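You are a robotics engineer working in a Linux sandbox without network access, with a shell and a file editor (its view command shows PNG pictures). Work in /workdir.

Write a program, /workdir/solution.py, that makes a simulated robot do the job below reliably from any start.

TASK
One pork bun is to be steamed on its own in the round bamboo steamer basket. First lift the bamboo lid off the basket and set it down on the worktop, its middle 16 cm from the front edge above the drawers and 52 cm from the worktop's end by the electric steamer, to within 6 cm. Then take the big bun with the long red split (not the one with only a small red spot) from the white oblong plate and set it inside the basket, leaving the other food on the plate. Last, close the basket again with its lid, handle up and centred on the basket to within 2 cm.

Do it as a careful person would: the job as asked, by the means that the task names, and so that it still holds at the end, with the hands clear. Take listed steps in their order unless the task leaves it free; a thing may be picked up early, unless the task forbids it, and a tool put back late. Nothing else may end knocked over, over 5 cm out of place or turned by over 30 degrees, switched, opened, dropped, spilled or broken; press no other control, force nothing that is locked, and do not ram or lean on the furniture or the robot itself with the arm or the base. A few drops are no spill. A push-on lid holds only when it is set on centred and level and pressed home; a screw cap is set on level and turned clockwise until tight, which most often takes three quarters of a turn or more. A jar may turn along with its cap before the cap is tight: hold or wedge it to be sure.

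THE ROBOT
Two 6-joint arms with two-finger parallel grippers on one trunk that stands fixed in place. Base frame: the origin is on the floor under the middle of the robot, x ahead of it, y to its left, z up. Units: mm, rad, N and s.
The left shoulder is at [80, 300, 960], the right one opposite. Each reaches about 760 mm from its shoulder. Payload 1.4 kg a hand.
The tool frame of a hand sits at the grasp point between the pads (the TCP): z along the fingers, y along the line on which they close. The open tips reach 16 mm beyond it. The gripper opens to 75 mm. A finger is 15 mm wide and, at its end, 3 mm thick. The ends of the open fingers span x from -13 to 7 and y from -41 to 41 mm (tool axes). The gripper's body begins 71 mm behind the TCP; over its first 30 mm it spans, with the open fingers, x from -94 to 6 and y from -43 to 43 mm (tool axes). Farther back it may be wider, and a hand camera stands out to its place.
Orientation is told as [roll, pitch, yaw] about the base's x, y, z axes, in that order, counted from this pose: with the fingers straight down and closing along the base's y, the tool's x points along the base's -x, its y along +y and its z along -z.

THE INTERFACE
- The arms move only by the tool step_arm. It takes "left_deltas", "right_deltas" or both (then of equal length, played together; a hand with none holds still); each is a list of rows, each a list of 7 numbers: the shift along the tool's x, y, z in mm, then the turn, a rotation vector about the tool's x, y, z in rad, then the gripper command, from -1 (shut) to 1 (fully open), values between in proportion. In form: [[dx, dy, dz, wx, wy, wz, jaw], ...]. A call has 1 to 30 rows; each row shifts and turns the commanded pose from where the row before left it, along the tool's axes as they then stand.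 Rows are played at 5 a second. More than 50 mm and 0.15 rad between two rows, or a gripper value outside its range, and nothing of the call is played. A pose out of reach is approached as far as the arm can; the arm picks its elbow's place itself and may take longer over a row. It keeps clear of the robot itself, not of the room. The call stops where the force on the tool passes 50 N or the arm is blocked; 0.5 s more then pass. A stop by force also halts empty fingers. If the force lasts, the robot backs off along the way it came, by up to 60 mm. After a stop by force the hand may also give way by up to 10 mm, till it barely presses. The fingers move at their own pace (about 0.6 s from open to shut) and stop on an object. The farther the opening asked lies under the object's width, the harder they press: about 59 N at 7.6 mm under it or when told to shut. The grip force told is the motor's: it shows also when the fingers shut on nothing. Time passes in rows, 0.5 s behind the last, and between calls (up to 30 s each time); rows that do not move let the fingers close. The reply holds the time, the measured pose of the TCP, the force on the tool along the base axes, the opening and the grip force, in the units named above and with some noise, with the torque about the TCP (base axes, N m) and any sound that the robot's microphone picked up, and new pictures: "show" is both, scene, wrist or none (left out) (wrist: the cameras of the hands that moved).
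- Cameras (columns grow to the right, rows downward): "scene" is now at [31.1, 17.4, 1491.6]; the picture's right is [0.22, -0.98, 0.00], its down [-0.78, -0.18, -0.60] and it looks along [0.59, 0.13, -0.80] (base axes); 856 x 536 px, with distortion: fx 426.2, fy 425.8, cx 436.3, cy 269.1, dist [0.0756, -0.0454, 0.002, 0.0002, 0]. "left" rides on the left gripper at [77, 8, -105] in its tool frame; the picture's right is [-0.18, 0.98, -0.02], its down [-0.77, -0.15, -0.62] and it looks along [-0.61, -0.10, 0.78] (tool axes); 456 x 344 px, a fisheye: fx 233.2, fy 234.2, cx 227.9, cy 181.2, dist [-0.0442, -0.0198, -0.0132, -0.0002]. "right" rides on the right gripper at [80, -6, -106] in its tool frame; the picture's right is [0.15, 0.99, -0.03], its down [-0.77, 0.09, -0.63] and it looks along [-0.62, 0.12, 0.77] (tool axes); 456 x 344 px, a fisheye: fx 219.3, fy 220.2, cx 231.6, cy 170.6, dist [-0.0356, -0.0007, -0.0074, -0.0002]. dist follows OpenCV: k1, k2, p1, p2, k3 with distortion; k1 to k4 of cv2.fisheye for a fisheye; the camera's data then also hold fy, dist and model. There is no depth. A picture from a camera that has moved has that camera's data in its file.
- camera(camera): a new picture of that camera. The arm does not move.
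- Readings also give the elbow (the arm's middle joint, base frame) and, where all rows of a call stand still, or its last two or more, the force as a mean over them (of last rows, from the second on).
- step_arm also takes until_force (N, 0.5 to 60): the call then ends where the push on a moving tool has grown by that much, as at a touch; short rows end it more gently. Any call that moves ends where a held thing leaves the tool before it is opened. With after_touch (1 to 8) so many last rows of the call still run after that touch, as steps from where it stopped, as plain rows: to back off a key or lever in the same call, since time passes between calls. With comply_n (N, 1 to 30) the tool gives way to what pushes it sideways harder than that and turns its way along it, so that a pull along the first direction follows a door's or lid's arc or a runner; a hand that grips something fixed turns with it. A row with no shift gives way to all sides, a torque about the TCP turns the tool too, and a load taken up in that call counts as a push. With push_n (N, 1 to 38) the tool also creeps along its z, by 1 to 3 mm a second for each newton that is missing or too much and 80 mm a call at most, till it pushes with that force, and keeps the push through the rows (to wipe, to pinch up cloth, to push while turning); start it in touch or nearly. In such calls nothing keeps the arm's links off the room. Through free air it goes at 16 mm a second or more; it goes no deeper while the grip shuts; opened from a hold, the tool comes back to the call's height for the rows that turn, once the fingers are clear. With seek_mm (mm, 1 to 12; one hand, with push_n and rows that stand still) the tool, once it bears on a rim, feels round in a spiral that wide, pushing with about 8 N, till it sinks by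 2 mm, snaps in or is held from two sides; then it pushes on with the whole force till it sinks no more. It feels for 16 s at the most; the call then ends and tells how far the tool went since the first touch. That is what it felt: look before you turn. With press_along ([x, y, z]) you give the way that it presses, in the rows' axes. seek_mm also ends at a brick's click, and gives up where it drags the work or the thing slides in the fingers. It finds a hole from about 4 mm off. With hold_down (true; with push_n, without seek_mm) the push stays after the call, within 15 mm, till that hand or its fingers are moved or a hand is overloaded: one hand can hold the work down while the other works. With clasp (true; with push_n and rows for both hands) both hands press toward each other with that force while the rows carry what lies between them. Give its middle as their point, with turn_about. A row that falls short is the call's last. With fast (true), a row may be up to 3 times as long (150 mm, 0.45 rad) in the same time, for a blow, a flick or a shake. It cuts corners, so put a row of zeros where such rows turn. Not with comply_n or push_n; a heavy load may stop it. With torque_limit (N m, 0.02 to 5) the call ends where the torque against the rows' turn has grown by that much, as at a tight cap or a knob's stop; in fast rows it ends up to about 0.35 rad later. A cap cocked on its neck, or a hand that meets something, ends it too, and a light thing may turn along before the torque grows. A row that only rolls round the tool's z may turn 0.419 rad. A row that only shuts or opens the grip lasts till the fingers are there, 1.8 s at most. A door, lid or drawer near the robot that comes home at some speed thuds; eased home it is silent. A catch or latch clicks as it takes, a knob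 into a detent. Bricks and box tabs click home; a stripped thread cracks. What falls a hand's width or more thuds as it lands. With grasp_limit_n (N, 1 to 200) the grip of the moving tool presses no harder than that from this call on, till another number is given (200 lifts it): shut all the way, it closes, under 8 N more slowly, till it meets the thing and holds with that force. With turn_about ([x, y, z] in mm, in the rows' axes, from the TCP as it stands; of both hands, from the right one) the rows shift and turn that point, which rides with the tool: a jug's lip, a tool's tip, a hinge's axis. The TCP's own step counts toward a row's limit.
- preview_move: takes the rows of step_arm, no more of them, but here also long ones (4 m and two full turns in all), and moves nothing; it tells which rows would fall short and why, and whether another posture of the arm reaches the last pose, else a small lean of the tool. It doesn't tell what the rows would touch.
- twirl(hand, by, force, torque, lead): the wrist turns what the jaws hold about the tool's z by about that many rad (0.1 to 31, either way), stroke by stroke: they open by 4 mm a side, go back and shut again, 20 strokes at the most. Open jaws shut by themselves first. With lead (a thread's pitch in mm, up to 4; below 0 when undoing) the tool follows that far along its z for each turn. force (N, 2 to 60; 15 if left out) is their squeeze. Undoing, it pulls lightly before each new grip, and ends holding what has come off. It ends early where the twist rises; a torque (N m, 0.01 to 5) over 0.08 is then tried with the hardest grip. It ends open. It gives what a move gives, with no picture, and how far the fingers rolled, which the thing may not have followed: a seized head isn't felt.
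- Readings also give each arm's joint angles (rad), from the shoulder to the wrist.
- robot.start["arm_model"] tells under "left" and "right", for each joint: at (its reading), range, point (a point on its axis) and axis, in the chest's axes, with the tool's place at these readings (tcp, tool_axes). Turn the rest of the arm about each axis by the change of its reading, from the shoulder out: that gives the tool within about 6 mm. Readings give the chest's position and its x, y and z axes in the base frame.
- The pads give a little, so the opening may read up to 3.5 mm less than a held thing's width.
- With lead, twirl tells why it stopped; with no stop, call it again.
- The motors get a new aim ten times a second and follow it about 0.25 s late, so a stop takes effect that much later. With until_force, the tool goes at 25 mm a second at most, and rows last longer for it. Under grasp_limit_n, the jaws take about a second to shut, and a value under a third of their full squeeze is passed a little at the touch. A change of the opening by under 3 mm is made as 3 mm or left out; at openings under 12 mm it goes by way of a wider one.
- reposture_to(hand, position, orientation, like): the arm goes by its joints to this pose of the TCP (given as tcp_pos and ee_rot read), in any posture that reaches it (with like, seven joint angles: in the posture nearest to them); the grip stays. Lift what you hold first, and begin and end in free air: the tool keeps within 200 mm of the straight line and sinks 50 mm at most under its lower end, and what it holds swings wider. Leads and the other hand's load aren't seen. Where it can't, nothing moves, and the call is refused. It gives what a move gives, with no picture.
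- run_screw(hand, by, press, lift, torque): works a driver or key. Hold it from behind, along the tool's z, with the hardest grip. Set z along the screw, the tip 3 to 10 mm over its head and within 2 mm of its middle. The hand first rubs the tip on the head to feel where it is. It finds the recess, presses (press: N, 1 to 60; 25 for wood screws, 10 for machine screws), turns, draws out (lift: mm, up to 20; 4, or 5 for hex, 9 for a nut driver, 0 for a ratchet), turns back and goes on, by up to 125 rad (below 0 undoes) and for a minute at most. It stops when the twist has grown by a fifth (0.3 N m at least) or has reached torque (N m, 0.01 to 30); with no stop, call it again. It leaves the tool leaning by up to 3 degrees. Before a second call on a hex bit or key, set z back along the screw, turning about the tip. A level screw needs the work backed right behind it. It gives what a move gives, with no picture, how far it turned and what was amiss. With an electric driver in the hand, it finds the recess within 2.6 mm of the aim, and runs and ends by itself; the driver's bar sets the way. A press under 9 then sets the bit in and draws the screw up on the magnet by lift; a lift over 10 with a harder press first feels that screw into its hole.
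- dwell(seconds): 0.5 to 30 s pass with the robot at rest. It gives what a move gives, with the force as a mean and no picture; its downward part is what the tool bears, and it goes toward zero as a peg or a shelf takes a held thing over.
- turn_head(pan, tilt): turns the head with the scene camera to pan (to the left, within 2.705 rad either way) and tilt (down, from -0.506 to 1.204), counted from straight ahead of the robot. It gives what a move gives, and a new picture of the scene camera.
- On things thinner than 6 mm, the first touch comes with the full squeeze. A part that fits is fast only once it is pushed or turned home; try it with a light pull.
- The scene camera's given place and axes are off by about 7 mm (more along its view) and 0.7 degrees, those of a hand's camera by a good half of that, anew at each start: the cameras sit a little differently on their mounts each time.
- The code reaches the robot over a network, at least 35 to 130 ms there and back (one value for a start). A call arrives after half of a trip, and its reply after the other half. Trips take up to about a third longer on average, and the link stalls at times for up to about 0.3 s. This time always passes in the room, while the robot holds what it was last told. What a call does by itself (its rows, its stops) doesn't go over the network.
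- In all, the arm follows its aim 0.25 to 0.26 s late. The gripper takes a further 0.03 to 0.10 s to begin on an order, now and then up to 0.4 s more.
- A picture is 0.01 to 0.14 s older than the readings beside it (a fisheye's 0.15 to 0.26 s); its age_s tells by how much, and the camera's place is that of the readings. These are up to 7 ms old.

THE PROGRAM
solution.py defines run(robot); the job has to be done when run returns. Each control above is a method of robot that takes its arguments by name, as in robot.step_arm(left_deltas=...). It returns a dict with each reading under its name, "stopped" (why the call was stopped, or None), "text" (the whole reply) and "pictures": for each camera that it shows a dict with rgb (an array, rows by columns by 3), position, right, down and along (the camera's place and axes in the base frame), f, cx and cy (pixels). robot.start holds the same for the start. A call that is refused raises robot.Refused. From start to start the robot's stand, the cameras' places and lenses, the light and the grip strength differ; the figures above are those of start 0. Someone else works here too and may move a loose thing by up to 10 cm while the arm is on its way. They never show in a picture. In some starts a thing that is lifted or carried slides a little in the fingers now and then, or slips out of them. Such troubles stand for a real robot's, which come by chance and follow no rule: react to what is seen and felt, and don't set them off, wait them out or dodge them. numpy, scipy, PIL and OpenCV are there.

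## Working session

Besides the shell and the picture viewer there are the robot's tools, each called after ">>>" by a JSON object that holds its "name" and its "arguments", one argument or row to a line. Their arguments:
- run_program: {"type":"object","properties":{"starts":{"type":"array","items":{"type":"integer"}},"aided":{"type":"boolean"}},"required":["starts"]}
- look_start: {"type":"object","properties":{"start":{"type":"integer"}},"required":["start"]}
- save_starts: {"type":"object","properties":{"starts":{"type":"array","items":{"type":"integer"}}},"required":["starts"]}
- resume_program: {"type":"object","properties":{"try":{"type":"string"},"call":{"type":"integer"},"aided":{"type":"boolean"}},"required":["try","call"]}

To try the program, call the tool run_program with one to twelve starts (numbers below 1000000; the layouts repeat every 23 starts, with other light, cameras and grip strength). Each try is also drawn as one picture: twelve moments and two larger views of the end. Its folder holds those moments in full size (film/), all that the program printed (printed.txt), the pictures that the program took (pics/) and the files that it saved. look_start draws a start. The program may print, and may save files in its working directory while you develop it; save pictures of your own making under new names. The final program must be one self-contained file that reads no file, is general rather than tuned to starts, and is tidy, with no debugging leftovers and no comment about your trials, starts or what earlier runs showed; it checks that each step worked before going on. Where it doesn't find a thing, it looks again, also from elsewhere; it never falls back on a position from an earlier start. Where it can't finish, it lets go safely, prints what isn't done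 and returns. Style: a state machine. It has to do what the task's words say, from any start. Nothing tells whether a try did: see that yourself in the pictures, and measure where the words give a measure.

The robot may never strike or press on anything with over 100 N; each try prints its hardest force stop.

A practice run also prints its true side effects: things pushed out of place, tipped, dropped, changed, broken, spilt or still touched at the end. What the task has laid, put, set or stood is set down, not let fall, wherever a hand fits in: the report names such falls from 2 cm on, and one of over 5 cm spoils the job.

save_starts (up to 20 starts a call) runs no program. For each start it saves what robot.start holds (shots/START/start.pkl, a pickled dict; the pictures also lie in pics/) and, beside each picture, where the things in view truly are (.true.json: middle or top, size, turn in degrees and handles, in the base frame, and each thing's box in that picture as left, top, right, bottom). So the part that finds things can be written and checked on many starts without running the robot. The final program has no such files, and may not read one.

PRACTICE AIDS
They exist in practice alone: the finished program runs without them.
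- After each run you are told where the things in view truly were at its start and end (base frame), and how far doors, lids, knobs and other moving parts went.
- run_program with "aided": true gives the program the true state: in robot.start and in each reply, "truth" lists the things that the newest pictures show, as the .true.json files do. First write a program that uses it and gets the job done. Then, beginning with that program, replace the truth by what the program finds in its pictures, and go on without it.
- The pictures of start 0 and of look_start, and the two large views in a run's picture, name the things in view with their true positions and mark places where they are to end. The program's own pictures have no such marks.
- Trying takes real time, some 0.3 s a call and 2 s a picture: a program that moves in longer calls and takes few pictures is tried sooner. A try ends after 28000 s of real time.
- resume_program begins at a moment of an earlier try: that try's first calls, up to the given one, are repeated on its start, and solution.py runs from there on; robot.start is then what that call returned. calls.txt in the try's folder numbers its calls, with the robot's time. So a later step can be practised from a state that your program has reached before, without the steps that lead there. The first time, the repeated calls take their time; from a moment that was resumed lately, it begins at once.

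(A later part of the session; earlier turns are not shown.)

View /workdir/tmp/buns.png

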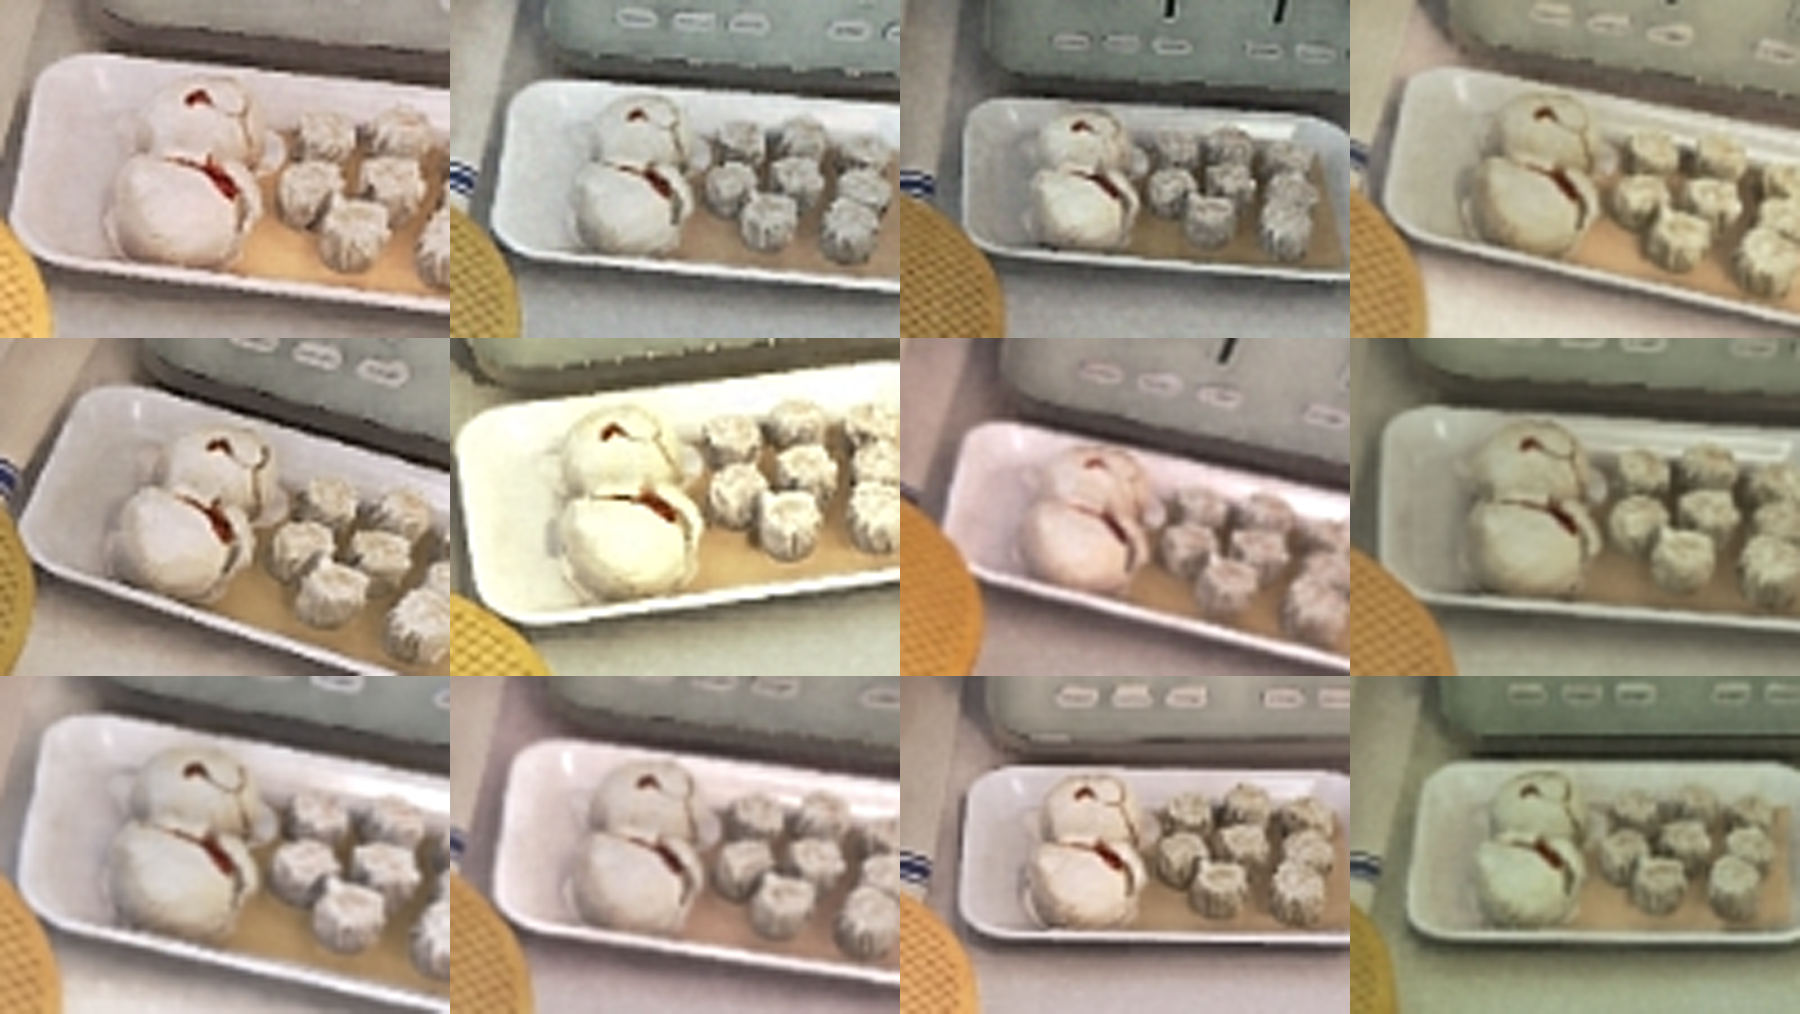

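View /workdir/tmp/lids.png

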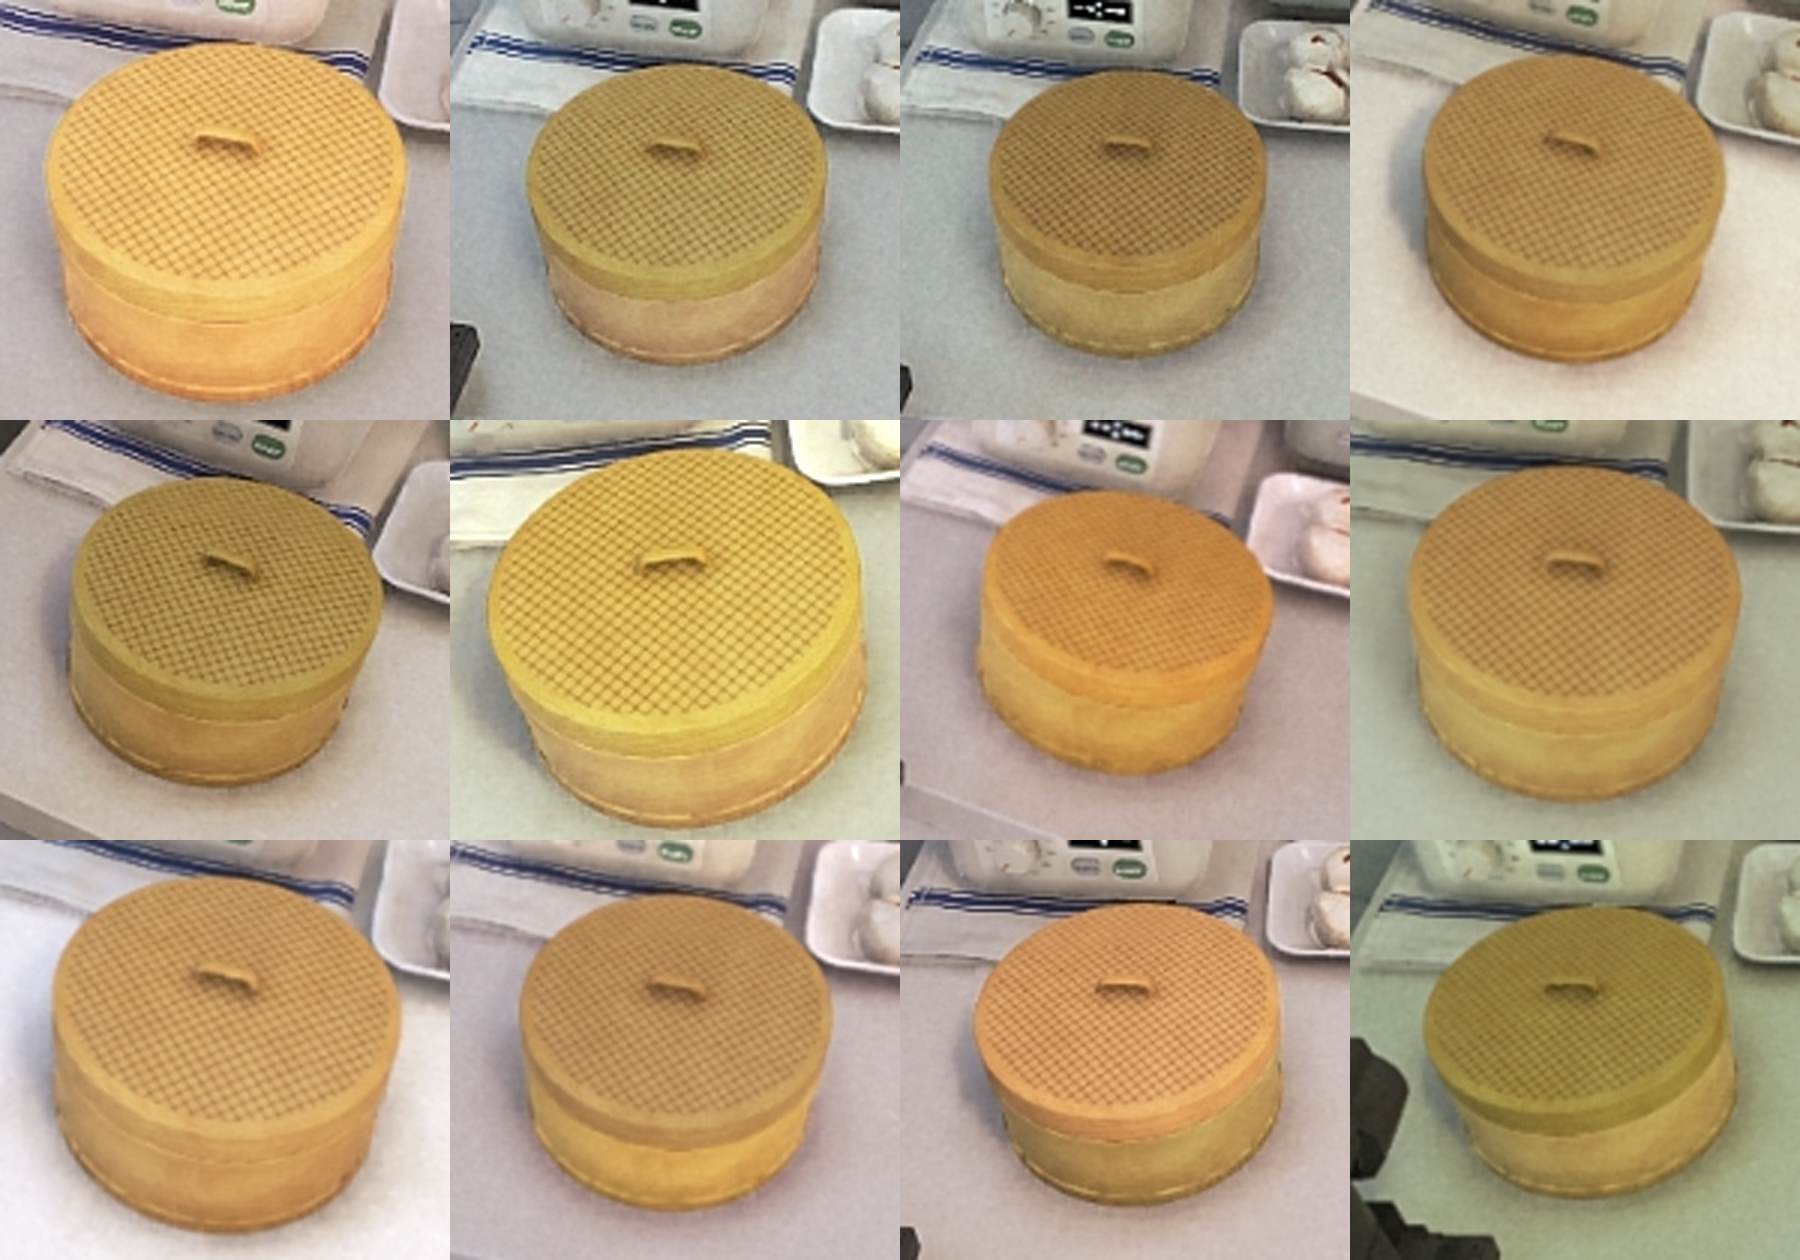

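View /workdir/tmp/m1.png

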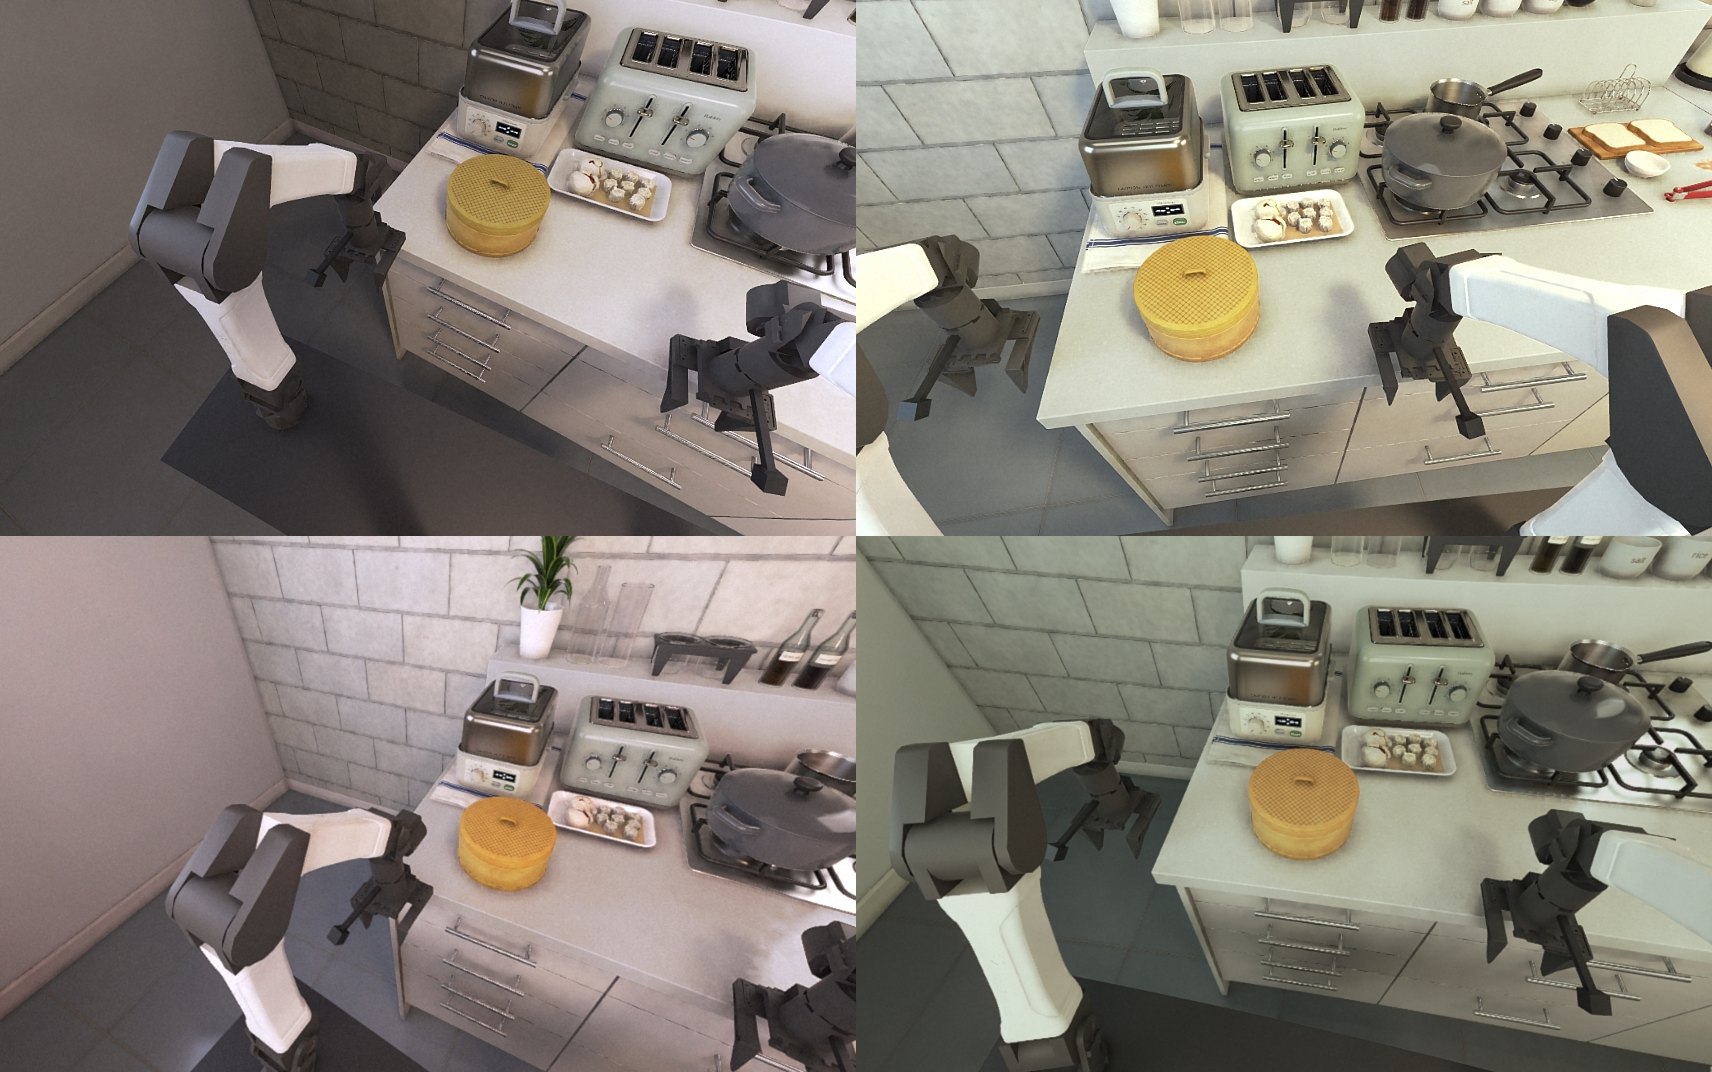

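>>> {"name": "save_starts", "arguments": {
  "starts": [12,13,14,15,16,17,18,19,20,21,22,23,29,46,52]
}}

```text
shots/12: start.pkl, pics/000_scene.true.json, pics/000_right.true.json, pics/000_left.true.json
shots/13: start.pkl, pics/000_scene.true.json, pics/000_right.true.json, pics/000_left.true.json
shots/14: start.pkl, pics/000_scene.true.json, pics/000_right.true.json, pics/000_left.true.json
shots/15: start.pkl, pics/000_scene.true.json, pics/000_right.true.json, pics/000_left.true.json
shots/16: start.pkl, pics/000_scene.true.json, pics/000_right.true.json, pics/000_left.true.json
shots/17: start.pkl, pics/000_scene.true.json, pics/000_right.true.json, pics/000_left.true.json
shots/18: start.pkl, pics/000_scene.true.json, pics/000_right.true.json, pics/000_left.true.json
shots/19: start.pkl, pics/000_scene.true.json, pics/000_right.true.json, pics/000_left.true.json
shots/20: start.pkl, pics/000_scene.true.json, pics/000_right.true.json, pics/000_left.true.json
shots/21: start.pkl, pics/000_scene.true.json, pics/000_right.true.json, pics/000_left.true.json
shots/22: start.pkl, pics/000_scene.true.json, pics/000_right.true.json, pics/000_left.true.json
shots/23: start.pkl, pics/000_scene.true.json, pics/000_right.true.json, pics/000_left.true.json
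shots/29: start.pkl, pics/000_scene.true.json, pics/000_right.true.json, pics/000_left.true.json
shots/46: start.pkl, pics/000_scene.true.json, pics/000_right.true.json, pics/000_left.true.json
shots/52: start.pkl, pics/000_scene.true.json, pics/000_right.true.json, pics/000_left.true.json
```

```bash
cd /workdir && cat > tmp/lay.py <<'E'
import json,pickle,numpy as np,os
for s in sorted(map(int,os.listdir('shots'))):
    T={}
    for c in ('left','right','scene'):
        for th in json.load(open(f'shots/{s}/pics/000_{c}.true.json'))['things']:
            if 'centre' in th or 'strip' in th['name']: T[th['name']]=th
    d=pickle.load(open(f'shots/{s}/start.pkl','rb'))
    b=np.array(T['split pork bun']['centre']); l=np.array(T['bamboo basket lid']['centre'])
    R=np.hypot(*(b[:2]-[60,-300]));L=np.hypot(*(b[:2]-[60,300]))
    w=T.get('front worktop strip')
    y=np.radians(T['bamboo basket lid']['yaw']+90);M=np.array([[np.cos(y),np.sin(y)],[-np.sin(y),np.cos(y)]])
    print(s,'bun',b,'R%d L%d'%(R,L),'lid',l,T['bamboo basket lid']['yaw'],T['bamboo basket lid']['size'][0],'b-l',(M@(b-l)[:2]).round(),w and (w['yaw'],(M@(np.array(w['top'])-l)[:2]).round()),np.round(d['left_tcp_pos']),np.round(d['right_tcp_pos']))
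E
python3 tmp/lay.py
```

```text
0 bun [720. -17. 925.] R718 L732 lid [542. 127. 991.] -90.0 200.0 b-l [ 178. -144.] (-90.0, array([ -28., -580.])) [307. 303. 884.] [ 305. -299.  884.]
1 bun [691. -17. 929.] R691 L706 lid [517. 130. 995.] -91.0 200.0 b-l [ 177. -144.] (-91.0, array([ -28., -581.])) [306. 302. 885.] [ 299. -244.  884.]
2 bun [759.  12. 919.] R765 L756 lid [570. 140. 985.] -86.0 200.0 b-l [ 180. -141.] (-86.0, array([ -20., -580.])) [306. 301. 885.] [ 397. -303.  884.]
3 bun [660. -36. 925.] R655 L687 lid [480. 105. 990.] -89.0 200.0 b-l [ 178. -144.] (-89.0, array([ -27., -580.])) [ 306.  297. 1033.] [ 237. -461. 1034.]
4 bun [717. -51. 918.] R702 L744 lid [553. 107. 984.] -95.0 200.0 b-l [ 177. -143.] (-95.0, array([ -27., -580.])) [308. 299. 885.] [ 304. -302.  884.]
5 bun [668. -52. 915.] R656 L702 lid [485.  83. 982.] -88.0 200.0 b-l [ 178. -141.] (-88.0, array([ -21., -580.])) [378. 408. 885.] [ 299. -245.  884.]
6 bun [782.  49. 929.] R801 L764 lid [589. 172. 996.] -84.0 200.0 b-l [ 179. -143.] (-84.0, array([ -23., -580.])) [302. 301. 891.] [ 398. -303.  884.]
7 bun [689. -60. 927.] R673 L724 lid [504.  73. 993.] -87.0 200.0 b-l [ 178. -142.] (-87.0, array([ -24., -580.])) [381. 409. 881.] [ 307. -298.  885.]
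8 bun [676.   6. 924.] R687 L682 lid [488. 135. 991.] -86.0 200.0 b-l [ 179. -142.] None [ 236.  459. 1033.] [ 306. -302.  884.]
9 bun [675.  18. 913.] R692 L676 lid [483. 142. 979.] -84.0 200.0 b-l [ 178. -143.] (-84.0, array([ -28., -579.])) [ 236.  463. 1034.] [ 309. -303.  885.]
10 bun [709. -42. 928.] R698 L733 lid [542. 114. 994.] -94.0 200.0 b-l [ 177. -144.] (-94.0, array([ -27., -580.])) [307. 299. 884.] [ 298. -245.  884.]
11 bun [730.  61. 931.] R761 L711 lid [558. 210. 998.] -92.0 200.0 b-l [ 177. -143.] None [306. 303. 884.] [ 306. -298.  884.]
12 bun [ 813. -171.  926.] R763 L888 lid [628. -37. 992.] -87.0 200.0 b-l [ 178. -143.] (-87.0, array([ -25., -579.])) [393. 297. 891.] [ 398. -304.  884.]
13 bun [684.  -1. 932.] R691 L692 lid [506. 142. 998.] -90.0 200.0 b-l [ 178. -143.] (-90.0, array([ -25., -580.])) [300. 246. 886.] [ 293. -376.  884.]
14 bun [669. -81. 916.] R647 L718 lid [494.  65. 982.] -91.0 200.0 b-l [ 178. -143.] (-91.0, array([ -26., -580.])) [ 306.  301. 1033.] [ 237. -463. 1034.]
15 bun [719.  86. 924.] R763 L692 lid [526. 209. 990.] -84.0 200.0 b-l [ 179. -143.] (-84.0, array([ -21., -580.])) [306. 301. 885.] [ 306. -299.  884.]
16 bun [629. -18. 929.] R635 L651 lid [452. 126. 995.] -91.0 200.0 b-l [ 179. -141.] (-91.0, array([ -19., -579.])) [ 303.  299. 1032.] [ 237. -463. 1035.]
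17 bun [662. -15. 931.] R666 L679 lid [473. 113. 997.] -86.0 200.0 b-l [ 180. -141.] (-86.0, array([ -19., -580.])) [ 238.  461. 1034.] [ 290. -377.  884.]
18 bun [723.  85. 922.] R766 L696 lid [530. 209. 988.] -84.0 200.0 b-l [ 179. -143.] (-84.0, array([ -24., -581.])) [305. 298. 885.] [ 306. -299.  884.]
19 bun [632. -19. 923.] R637 L654 lid [458. 128. 989.] -92.0 200.0 b-l [ 179. -141.] (-92.0, array([ -20., -580.])) [ 305.  298. 1033.] [ 237. -461. 1034.]
20 bun [649. -32. 929.] R647 L676 lid [462.  99. 996.] -86.0 200.0 b-l [ 177. -144.] (-86.0, array([ -26., -581.])) [ 305.  301. 1033.] [ 240. -465. 1034.]
21 bun [661.   3. 918.] R673 L670 lid [472. 132. 984.] -86.0 200.0 b-l [ 180. -142.] (-86.0, array([ -20., -580.])) [ 238.  461. 1034.] [ 303. -300.  885.]
22 bun [674. -19. 926.] R675 L691 lid [485. 110. 992.] -86.0 200.0 b-l [ 180. -142.] (-86.0, array([ -18., -580.])) [377. 409. 886.] [ 306. -302.  884.]
23 bun [720. -17. 925.] R718 L732 lid [542. 127. 991.] -90.0 200.0 b-l [ 178. -144.] (-90.0, array([ -28., -580.])) [307. 297. 885.] [ 305. -303.  884.]
29 bun [782.  49. 929.] R801 L764 lid [589. 172. 996.] -84.0 200.0 b-l [ 179. -143.] (-84.0, array([ -23., -580.])) [302. 300. 892.] [ 398. -300.  886.]
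46 bun [720. -17. 925.] R718 L732 lid [542. 127. 991.] -90.0 200.0 b-l [ 178. -144.] (-90.0, array([ -28., -580.])) [308. 301. 885.] [ 305. -303.  884.]
52 bun [782.  49. 929.] R801 L764 lid [589. 172. 996.] -84.0 200.0 b-l [ 179. -143.] (-84.0, array([ -23., -580.])) [302. 300. 891.] [ 399. -300.  886.]
```

```bash
mkdir -p /workdir/dev && cd /workdir && cat > dev/lib0.py <<'E'
import pickle, time
import numpy as np, cv2
from scipy.spatial.transform import Rotation as Rot
np.set_printoptions(precision=2, suppress=True, linewidth=200)
DOWN = np.diag([-1.0, 1.0, -1.0])
def attitude(yaw, tilt, roll=0.0):
    return Rot.from_euler('ZY', [yaw, -tilt]).as_matrix() @ DOWN @ Rot.from_euler('z', roll).as_matrix()
def att(y,t,r=0): return attitude(*np.radians([y,t,r]))
def read_pose(r, side):
    return np.array(r[side+'_tcp_pos'],float), Rot.from_euler('xyz', r[side+'_ee_rot']).as_matrix() @ DOWN
def rows_between(p0,R0,p1,R1,jaw,step=30,turn=0.12):
    w=Rot.from_matrix(R0.T@R1).as_rotvec()
    n=max(1,int(np.ceil(max(np.linalg.norm(p1-p0)/step,np.linalg.norm(w)/turn))))
    rows=[];R=R0
    for i in range(n):
        rows.append([*map(float,R.T@(p1-p0)/n),*map(float,w/n),float(jaw)])
        R=R@Rot.from_rotvec(w/n).as_matrix()
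    return rows
LOG=[]
def log(tag,r):
    LOG.append((tag,r))
def dump():
    pickle.dump(LOG,open('log.pkl','wb'))
class Arm:
    def __init__(s,robot,side):
        s.robot=robot;s.side=side;s.p,s.R=read_pose(robot.start,side);s.jaw=1.0;s.last=robot.start
    def go(s,p=None,R=None,jaw=None,step=30,turn=0.12,hold=0,tag='',**kw):
        p=s.p if p is None else np.array(p,float);R=s.R if R is None else R
        if jaw is not None:s.jaw=jaw
        rows=rows_between(s.p,s.R,p,R,s.jaw,step,turn)+[[0,0,0,0,0,0,s.jaw]]*hold
        for i in range(0,len(rows),30):
            r=s.robot.step_arm(**{s.side+'_deltas':rows[i:i+30]},**kw)
            if r['stopped']:break
        s.last=r
        mp,mR=read_pose(r,s.side)
        print(tag,s.side,'t',r['t'],'cmd',p,'err',mp-p,np.degrees(Rot.from_matrix(mR@R.T).as_rotvec()),'F',r[s.side+'_ft_force'],'w',r[s.side+'_grip_width'],r[s.side+'_gripper_force'],r['stopped'])
        s.p,s.R=(mp,mR) if r['stopped'] else (p,R)
        log(tag,r)
        return r
def truth(r,name):
    for t in r.get('truth',[]):
        if t['name']==name and 'centre' in t: return t
E
cat > dev/e1.py <<'E'
def run(robot):
    L=Arm(robot,'left');R=Arm(robot,'right')
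    print(type(robot.start['truth']), dir(robot))
    log('start',robot.start)
    r=L.go(L.p+[0,0,200],tag='up');print(r['text']);print(r.keys())
    L.go(tag='zero');L.go(tag='zero');L.go(tag='zero')
    R.go(R.p+[0,0,200],tag='up')
    r=robot.turn_head(pan=0.0,tilt=0.8);log('head',r)
    R.go([330,-20,1150],att(90,0),show='scene',tag='side1')
    R.go([380,60,1150],att(70,80,-45),show='scene',tag='side2')
    R.go([380,60,1150],att(70,80,45),show='scene',tag='side3')
    R.go([400,-250,1100],att(10,30),tag='back')
    R.go([600,-70,1050],att(22,35),show='both',tag='bun1')
    R.go([640,-50,1000],att(22,45),show='both',tag='bun2')
    R.go([660,-42,980],att(22,54),show='both',tag='bun3')
    R.go([500,-250,1050],att(10,30),tag='back')
    L.go([480,127,1100],att(0,30),show='both',tag='lid1')
    L.go([520,127,1070],att(0,45),show='both',tag='lid2')
    L.go([535,127,1045],att(0,48),show='both',tag='lid3')
    L.go([480,200,1100],att(0,30),tag='lid1')
    R.go([620,-150,1000],att(15,80),show='both',tag='camtest')
    r=R.go([620,-150,925],step=5,until_force=10,show='both',tag='camtouch');print(r['text'])
    R.go(tag='zero')
    R.go(R.p+[0,0,60],tag='up')
    dump()
E
cat dev/lib0.py dev/e1.py > solution.py
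```

```text
(no output)
```

>>> {"name": "run_program", "arguments": {
  "starts": [0],
  "aided": true
}}

```text
start 0: the program ran to its end; ended at 38 s after 22 calls; force stops 1, the hardest at 50 N; side effects: none; picture: runs/003_start0/film.png
truly, at the start (base frame, mm): bamboo basket lid middle [542.0, 127.0, 991.0], turned -90.0 degrees; front worktop strip top [514.0, -453.0, 902.0], turned -90.0 degrees; split pork bun middle [720.0, -17.0, 925.0]; bamboo steamer middle [542.0, 127.0, 938.0], turned -90.0 degrees; top middle unit pan drawer middle [624.0, -455.0, 772.0], slid to 0.0 (shut 0.0, open 475.0); top left unit drawer middle [630.0, 95.0, 772.0], slid to 0.0 (shut 0.0, open 475.0); steamer timer knob middle [724.0, 250.0, 975.0], turned to 0.0 degrees (shut 0.0, open 270.0); keep-warm button middle [731.0, 197.0, 957.0], slid to -0.0 (shut 0.0, open 2.0); shumai dumpling middle [720.0, -131.0, 920.0]
truly, at the end (base frame, mm): bamboo basket lid middle [551.0, 130.0, 991.0], turned -93.0 degrees; split pork bun middle [720.0, -17.0, 925.0]; bamboo steamer middle [553.0, 127.0, 938.0], turned -92.0 degrees; shumai dumpling middle [720.0, -131.0, 920.0]; shumai dumpling middle [720.0, -90.0, 920.0]; shumai dumpling middle [748.0, -140.0, 919.0]; shumai dumpling middle [751.0, -103.0, 921.0]; shumai dumpling middle [744.0, -69.0, 920.0]; baking paper middle [750.0, -87.0, 909.0], its own corners [[695.0, -11.0, 911.0], [700.0, -166.0, 914.0], [805.0, -164.0, 911.0], [801.0, -8.0, 909.0]], 100% lying open; shumai dumpling middle [781.0, -139.0, 920.0]; oblong dumpling plate middle [752.0, -65.0, 914.0], turned -88.0 degrees; shumai dumpling middle [790.0, -108.0, 919.0]; shumai dumpling middle [783.0, -74.0, 918.0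]; right browning dial middle [851.0, -182.0, 1010.0], turned to 48.0 degrees (shut 0.0, open 240.0); round pork bun middle [778.0, -19.0, 924.0]; right stop button middle [854.0, -128.0, 954.0], slid to -0.0 (shut 0.0, open 2.0)
truly, parts that move: top middle unit pan drawer slides from 0 (shut) to 475 (open) mm: 0 at the start, 0 to 0 on the way, 0 at the end; top left unit drawer slides from 0 (shut) to 475 (open) mm: 0 at the start, 0 to 0 on the way, 0 at the end; steamer timer knob turns from 0 (shut) to 270 (open) degrees: 0 at the start, 0 to 0 on the way, 0 at the end; keep-warm button slides from 0 (shut) to 2 (open) mm: -0 at the start, -0 to -0 on the way, -0 at the end; hob front left knob turns from 0 (shut) to 160 (open) degrees: 0 at the start, 0 to 0 on the way, 0 at the end; right browning dial turns from 0 (shut) to 240 (open) degrees: 48 at the start, 48 to 48 on the way, 48 at the end; right stop button slides from 0 (shut) to 2 (open) mm: -0 at the start, -0 to -0 on the way, -0 at the end
right t 22.3 cmd [660. -42. 980.] err [-316.4 -556.3  -71.4] [  6.41  -0.16 -83.72] F [-0.1, -1.6, -1.0] w 75.0 0.0 stopped in row 2 (right hand): the force on the tool passed its limit at 50 N (the readings are from after the stop); the commanded pose is now the measured one
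back right t 25.7 cmd [ 500. -250. 1050.] err [-2.9 -0.5 -0.4] [ 0.12 -0.12 -0.55] F [-9.9, -2.3, -6.1] w 75.0 0.1 None
lid1 left t 28.1 cmd [ 480.  127. 1100.] err [ -3.4   5.1 -48.2] [-0.25 -0.08 -0.14] F [-7.2, 5.4, -5.4] w 75.0 0.1 None
lid2 left t 29.3 cmd [ 520.  127. 1070.] err [  1.2   2.  -41.2] [-0.67 -0.96  0.34] F [1.7, -1.6, 5.7] w 75.0 0.0 None
lid3 left t 30.1 cmd [ 535.  127. 1045.] err [  9.    1.7 -16.4] [-1.09 -5.25  0.94] F [-2.0, 0.5, 4.1] w 75.0 0.1 None
lid1 left t 31.7 cmd [ 480.  200. 1100.] err [ -2.8   1.7 -47.2] [-0.1  -0.37  0.23] F [-7.9, 1.2, -5.1] w 75.0 0.1 None
camtest right t 34.0 cmd [ 620. -150. 1000.] err [ 0.  -0.4  4.7] [ 0.25 -0.16  0.11] F [1.5, -0.5, 2.4] w 75.0 0.2 None
camtouch right t 36.5 cmd [ 620. -150.  925.] err [ 2.3  0.3 59.7] [ 0.8  -2.26 -0.  ] F [0.0, 0.8, 1.0] w 75.0 0.0 stopped in row 9 (right hand): the force on the tool changed by as much as was asked; the commanded pose now lies on the row's line, as far along as the tool got
t: 36.5
left_tcp_pos: [477.2, 201.4, 1053.2]
left_ee_rot: [0.0, -0.532, 0.005]
left_ft_force: [0.4, -0.6, 0.6]
left_wrist_torque: [0.01, -0.01, -0.01]
left_grip_width: 75.0
left_gripper_force: 0.0
left_joint angles: [0.26, 0.332, 0.0, 1.183, 1.11, 1.705, 0.23]
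left_elbow: [161.9, 272.9, 1210.0]
right_tcp_pos: [622.3, -149.7, 984.7]
right_ee_rot: [0.024, -1.438, 0.238]
right_ft_force: [0.0, 0.8, 1.0]
right_wrist_torque: [-0.18, 0.57, -0.1]
right_grip_width: 75.0
right_gripper_force: 0.0
right_joint angles: [0.26, 0.461, 0.0, 1.922, -0.679, 1.569, 0.003]
right_elbow: [193.1, -265.0, 1196.1]
right joints allow a turn about the tool's z of: [1.92, -1.92]
chest position: [-0.1, 0.0, 960.0]
chest axes: [[1.0, 0.0, 0.0001], [0.0, 1.0, 0.0], [-0.0001, 0.0, 1.0]]
head pan, tilt: [0.002, 0.801]
stops so far: 1, the hardest at 50 N
stopped in row 9 (right hand): the force on the tool changed by as much as was asked; the commanded pose now lies on the row's line, as far along as the tool got
zero right t 37.3 cmd [ 622.3 -149.7  984.7] err [0. 0. 0.] [0. 0. 0.] F [-0.1, 0.3, 1.0] w 75.0 0.1 None
up right t 38.3 cmd [ 622.3 -149.7 1044.7] err [ 0.7 -0.3 -9.3] [-0.25  0.94  0.  ] F [-0.8, -0.8, -3.0] w 75.0 0.0 None
```

```bash
cd /workdir && ls -R runs/003_start0 | head -70 | tr '\n' ' '; head -40 runs/003_start0/printed.txt | cut -c1-400; head -30 runs/003_start0/calls.txt | cut -c1-200
```

```text
runs/003_start0: calls.txt film film.png log.pkl pics printed.txt solution.py  runs/003_start0/film: 00_0s.png 01_6s.png 02_8s.png 03_11s.png 04_15s.png 05_20s.png 06_22s.png 07_28s.png 08_29s.png 09_30s.png 10_36s.png 11_38s.png  runs/003_start0/pics: 000_left.json 000_left.png 000_right.json 000_right.png 000_scene.json 000_scene.png 007_scene.json 007_scene.png 008_scene.json 008_scene.png 009_scene.json 009_scene.png 010_scene.json 010_scene.png 012_right.json 012_right.png 012_scene.json 012_scene.png 013_right.json 013_right.png 013_scene.json 013_scene.png 014_right.json 014_right.png 014_scene.json 014_scene.png 016_left.json 016_left.png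 016_scene.json 016_scene.png 017_left.json 017_left.png 017_scene.json 017_scene.png 018_left.json 018_left.png 018_scene.json 018_scene.png 020_right.json 020_right.png 020_scene.json 020_scene.png 021_right.json 021_right.png 021_scene.json 021_scene.png <class 'list'> ['Refused', '__class__', '__copy__', '__deepcopy__', '__delattr__', '__dict__', '__dir__', '__doc__', '__eq__', '__firstlineno__', '__format__', '__ge__', '__getattr__', '__getattribute__', '__getstate__', '__gt__', '__hash__', '__init__', '__init_subclass__', '__le__', '__lt__', '__module__', '__ne__', '__new__', '__reduce__', '__reduce_ex__', '__repr__', '__setattr__', '__sizeof__
up left t 1.8 cmd [ 307.3  302.6 1084.2] err [ -1.2   1.2 -49.2] [ 0.   -0.06  0.23] F [-4.1, -1.0, -3.3] w 75.0 0.0 None
t: 1.8
left_tcp_pos: [306.1, 303.8, 1035.0]
left_ee_rot: [0.007, -0.01, 0.004]
left_ft_force: [-4.1, -1.0, -3.3]
left_wrist_torque: [-0.01, -0.05, 0.01]
left_grip_width: 75.0
left_gripper_force: 0.0
left_joint angles: [-0.01, 0.079, 0.0, 1.522, 1.531, 1.578, -0.007]
left_elbow: [100.9, 300.0, 1223.1]
left hand out of reach, approached as far as the arm can: row 6 (row 6: joint 4 at its end (1 is at the shoulder); short by 20.0 mm and 0.0 rad)
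right_tcp_pos: [305.1, -299.1, 883.7]
right_ee_rot: [0.007, 0.002, 0.004]
right_ft_force: [0.3, 0.5, -0.1]
right_wrist_torque: [-0.01, -0.03, 0.0]
right_grip_width: 75.0
right_gripper_force: 0.0
right_joint angles: [0.0, 0.14, 0.0, 2.068, 0.935, 1.564, -0.005]
right_elbow: [117.1, -300.0, 1221.2]
left joints allow a turn about the tool's z of: [2.094, -2.094]
chest position: [-0.0, 0.0, 960.0]
chest axes: [[1.0, 0.0, 0.0], [0.0, 1.0, 0.0], [0.0, 0.0, 1.0]]
head pan, tilt: [0.222, 0.925]
dict_keys(['stopped', 'text', 't', 'left_tcp_pos', 'left_ee_rot', 'left_ft_force', 'left_wrist_torque', 'left_grip_width', 'left_gripper_force', 'left_joint angles', 'left_elbow', 'left hand out of reach, approached as far as the arm can', 'right_tcp_pos', 'right_ee_rot', 'right_ft_force', 'right_wrist_torque', 'right_grip_width', 'right_gripper_force', 'right_joint angles', 'right_elbow', "left j
zero left t 2.6 cmd [ 307.3  302.6 1084.2] err [ -1.1   1.1 -49.2] [ 0.   -0.06  0.23] F [-3.8, 0.5, -2.3] w 75.0 0.0 None
zero left t 3.3 cmd [ 307.3  302.6 1084.2] err [ -1.1   1.1 -49.2] [ 0.   -0.06  0.23] F [-3.0, -1.1, -1.8] w 75.0 0.1 None
zero left t 4.1 cmd [ 307.3  302.6 1084.2] err [ -1.1   1.1 -49.2] [ 0.   -0.06  0.23] F [-3.3, -0.6, -2.3] w 75.0 0.0 None
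up right t 5.9 cmd [ 305.1 -299.1 1083.7] err [ -2.2   0.3 -50.8] [ 0.   -0.11  0.11] F [-2.7, 0.0, -1.5] w 75.0 0.1 None
side1 right t 7.9 cmd [ 330.  -20. 1150.] err [ -25.8 -269.9 -116.6] [  0.53   0.28 -87.02] F [0.8, 0.1, 1.1] w 75.0 0.0 None
side2 right t 11.2 cmd [ 380.   60. 1150.] err [   7.5 -393.1 -115. ] [  1.02   0.28 -86.57] F [2.1, 0.6, 3.5] w 75.0 0.0 None
side3 right t 14.7 cmd [ 380.   60. 1150.] err [   8.3 -395.  -117.1] [  0.13   0.07 -86.54] F [0.2, 0.2, 0.2] w 75.0 0.0 None
back right t 17.5 cmd [ 400. -250. 1100.] err [-296.2 -120.9 -114.6] [  3.61  -4.88 -84.67] F [0.6, 0.6, -2.3] w 75.0 0.0 None
bun1 right t 20.1 cmd [ 600.  -70. 1050.] err [-295.5 -479.3  -96.8] [  3.98  -3.86 -84.72] F [-4.8, 3.4, -2.1] w 75.0 0.1 None
bun2 right t 21.3 cmd [ 640.  -50. 1000.] err [-302.1 -540.2  -88.2] [  4.07  -4.96 -84.26] F [-0.1, -0.9, 2.2] w 75.0 0.1 None
bun3 right t 22.3 cmd [660. -42. 980.] err [-316.4 -556.3  -71.4] [  6.41  -0.16 -83.72] F [-0.1, -1.6, -1.0] w 75.0 0.0 stopped in row 2 (right hand): the force on the tool passed its limit at 50 N (the readings are from after the stop); the commanded pose is now the measured one
back right t 25.7 cmd [ 500. -250. 1050.] err [-2.9 -0.5 -0.4] [ 0.12 -0.12 -0.55] F [-9.9, -2.3, -6.1] w 75.0 0.1 None
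lid1 left t 28.1 cmd [ 480.  127. 1100.] err [ -3.4   5.1 -48.2] [-0.25 -0.08 -0.14] F [-7.2, 5.4, -5.4] w 75.0 0.1 None
lid2 left t 29.3 cmd [ 520.  127. 1070.] err [  1.2   2.  -41.2] [-0.67 -0.96  0.34] F [1.7, -1.6, 5.7] w 75.0 0.0 None
lid3 left t 30.1 cmd [ 535.  127. 1045.] err [  9.    1.7 -16.4] [-1.09 -5.25  0.94] F [-2.0, 0.5, 4.1] w 75.0 0.1 None
1 1.8 s step_arm
2 2.6 s step_arm
3 3.3 s step_arm
4 4.1 s step_arm
5 5.9 s step_arm
6 7.1 s turn_head
7 7.9 s step_arm
8 11.2 s step_arm
9 14.7 s step_arm
10 17.5 s step_arm
11 20.1 s step_arm
12 21.3 s step_arm
13 22.3 s step_arm
14 25.7 s step_arm
15 28.1 s step_arm
16 29.3 s step_arm
17 30.1 s step_arm
18 31.7 s step_arm
19 34.0 s step_arm
20 36.5 s step_arm
21 37.3 s step_arm
22 38.3 s step_arm
```

View /workdir/runs/003_start0/film.png

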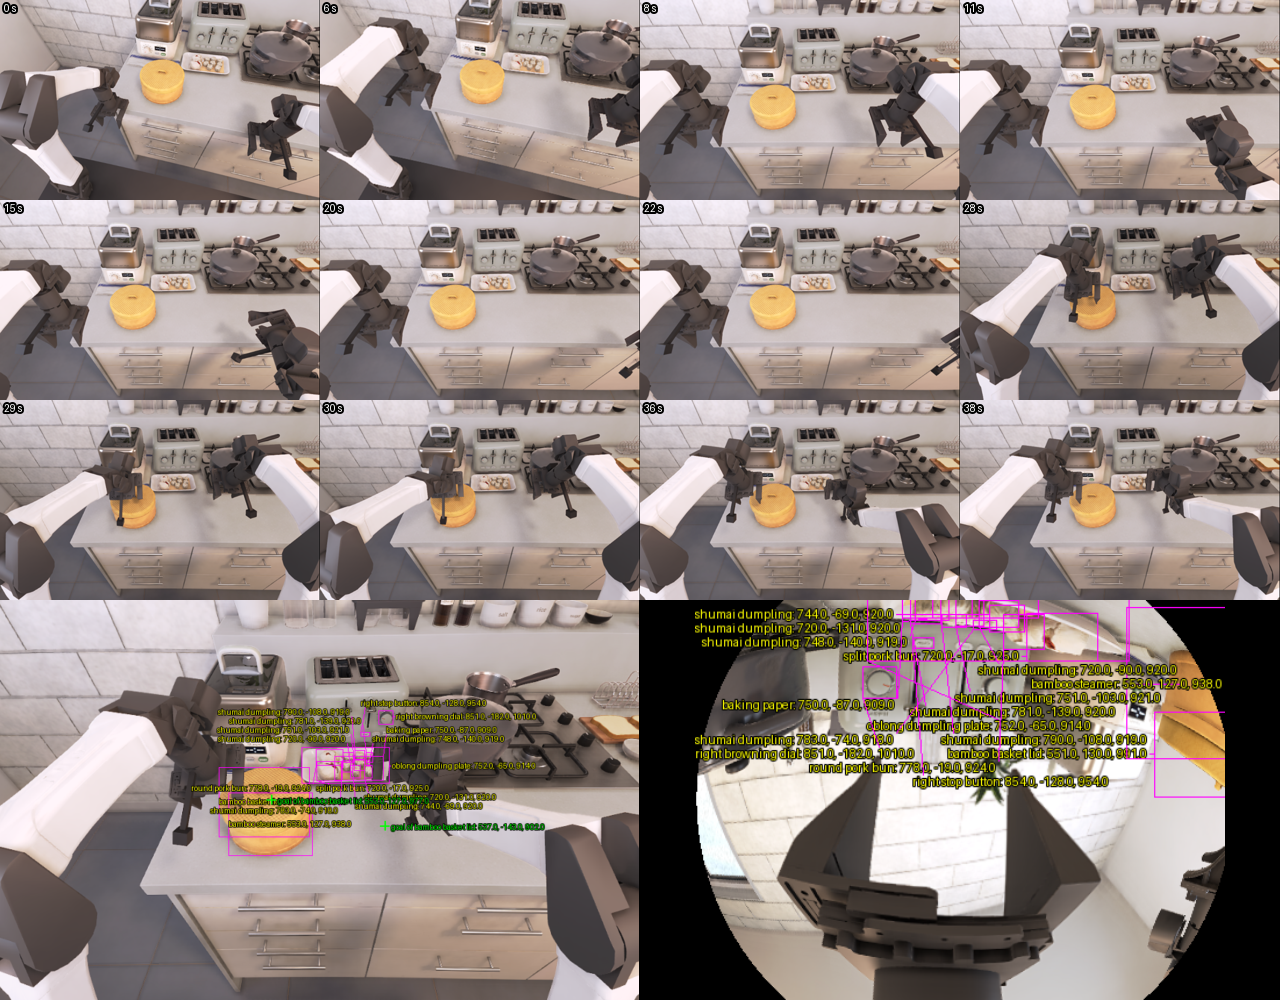

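```bash
cd /workdir && cat > dev/kin.py <<'E'
class Kin:
    def __init__(s, model, chest):
        P=np.array(model['point']);A=np.array(model['axis']);s.at=np.array(model['at']);s.rng=np.array(model['range'])
        s.P=P+chest;s.A=A;s.tcp=np.array(model['tcp'])+chest;s.R0=np.array(model['tool_axes']).T
    def fk(s,q):
        R=np.eye(3);t=np.zeros(3);pts=[]
        for i in range(7):
            pts.append(R@s.P[i]+t)
            if not s.A[i].any():continue
            Ri=Rot.from_rotvec(s.A[i]/np.linalg.norm(s.A[i])*(q[i]-s.at[i])).as_matrix()
            t=t+R@(s.P[i]-Ri@s.P[i]);R=R@Ri
        return R@s.tcp+t,R@s.R0,np.array(pts)
L1,L2,L3,L4,OFF=264.0,252.2,74.0,166.4,44.0
def ik(side,p,R):
    sg=1 if side=='left' else -1
    x,y,z=R.T
    w5=p-L4*z-OFF*x-[60,300*sg,960]
    az=np.arctan2(w5[1],w5[0]);r=np.array([np.cos(az),np.sin(az),0]);t=np.array([-r[1],r[0],0])
    w=np.arcsin(np.clip(z@t,-1,1));pit=np.arctan2(z@r,z[2])
    a=w5@r-20-L3*np.sin(pit);b=w5[2]-L3*np.cos(pit)
    d=np.hypot(a,b)
    e=np.arccos(np.clip((d*d-L1*L1-L2*L2)/(2*L1*L2),-1,1))
    q2=np.arctan2(a,b)-np.arctan2(L2*np.sin(e),L1+L2*np.cos(e))
    q4=(pit-q2-e-0.2402+np.pi)%(2*np.pi)-np.pi
    x0=np.cos(pit)*r-np.sin(pit)*np.array([0,0,1.])
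    roll=np.arctan2(np.cross(x0,x)@z,x0@x)
    return np.array([-sg*az,q2,0,e+0.2402,q4,np.pi/2+sg*w,-sg*roll]),d
E
cat dev/lib0.py dev/kin.py > dev/l.py; python3 -c "
import sys;sys.path.insert(0,'dev')
from l import *
L=pickle.load(open('runs/003_start0/log.pkl','rb'))
st=L[0][1]
for tag,r in L[::2]:
  for sd in('left','right'):
    p,R=read_pose(r,sd);q=np.array(r[sd+'_joint angles'])
    k=Kin(st['arm_model'][sd],np.array(st['chest position']));pf,Rf,_=k.fk(q)
    qi,d=ik(sd,p,R)
    print(tag,sd,(qi-q).round(3)*100,round(d),pf-p)
" | head -24
```

```text
start left [ 0.  -0.1  0.   0.  -0.  -0.   0. ] 316 [0.08 0.01 0.01]
start right [-0.   0.   0.  -0.1  0.1 -0.   0.1] 316 [-0.05  0.05 -0.1 ]
zero left [-0.   0.1  0.  -0.2  0.2 -0.   0.2] 414 [ 0.09 -0.02 -0.08]
zero right [-0.1  0.   0.  -0.1  0.1 -0.   0. ] 316 [-0.05  0.15 -0.1 ]
zero left [-0.   0.1  0.  -0.2  0.2 -0.   0.2] 414 [ 0.09 -0.02 -0.08]
zero right [-0.1  0.   0.  -0.1  0.1 -0.   0. ] 316 [-0.05  0.15 -0.1 ]
head left [-0.   0.1  0.  -0.2  0.2 -0.   0.2] 414 [ 0.09 -0.02 -0.08]
head right [ 0.1  0.   0.  -0.2  0.1 -0.   0. ] 412 [-0.04 -0.25 -0.37]
side2 left [-0.   0.1  0.  -0.2  0.2 -0.   0.2] 414 [ 0.09 -0.02 -0.08]
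side2 right [ 0.1 -0.1  0.  -0.   0.1  0.1 -0.1] 177 [ 0.03 -0.28 -0.27]
back left [-0.1  0.1  0.  -0.2  0.2 -0.   0.1] 414 [ 0.09 -0.12 -0.08]
back right [ 0.3  0.1  0.  -0.   0.1  0.2  0.2] 254 [ 0.05 -0.21  0.22]
bun2 left [-0.   0.1  0.  -0.2  0.2 -0.   0.2] 414 [ 0.09 -0.02 -0.08]
bun2 right [ 0.1 -0.   0.   0.1 -0.   0.1 -0. ] 275 [ 0.02  0.02 -0.04]
back left [-0.   0.1  0.  -0.2  0.2 -0.  -0. ] 414 [ 0.19 -0.01 -0.18]
back right [ 0.  -0.1  0.   0.  -0.1  0.1  0.1] 465 [-0.12  0.09 -0.43]
lid2 left [-0.   0.1  0.  -0.2  0.2  0.1  0.1] 433 [ 0.1  -0.26  0.01]
lid2 right [-0.  -0.   0.  -0.1 -0.   0.1  0.1] 465 [-0.22  0.19 -0.53]
lid1 left [ 0.1  0.   0.   0.   0.1 -0.2 -0.1] 460 [0.38 0.43 0.32]
lid1 right [-0.  -0.   0.  -0.  -0.   0.1  0.1] 465 [-0.06  0.21 -0.21]
camtouch left [ 0.1 -0.1  0.   0.   0.  -0.1  0. ] 460 [ 0.26  0.22 -0.06]
camtouch right [ 0.  -0.   0.  -0.1  0.   0.  -0. ] 344 [-0.18 -0.28 -0.42]
up left [ 0.1 -0.1  0.   0.   0.  -0.1  0. ] 460 [ 0.26  0.22 -0.06]
up right [-0.1 -0.1  0.   0.1 -0.1  0.1 -0. ] 366 [-0.12  0.57 -0.19]
```

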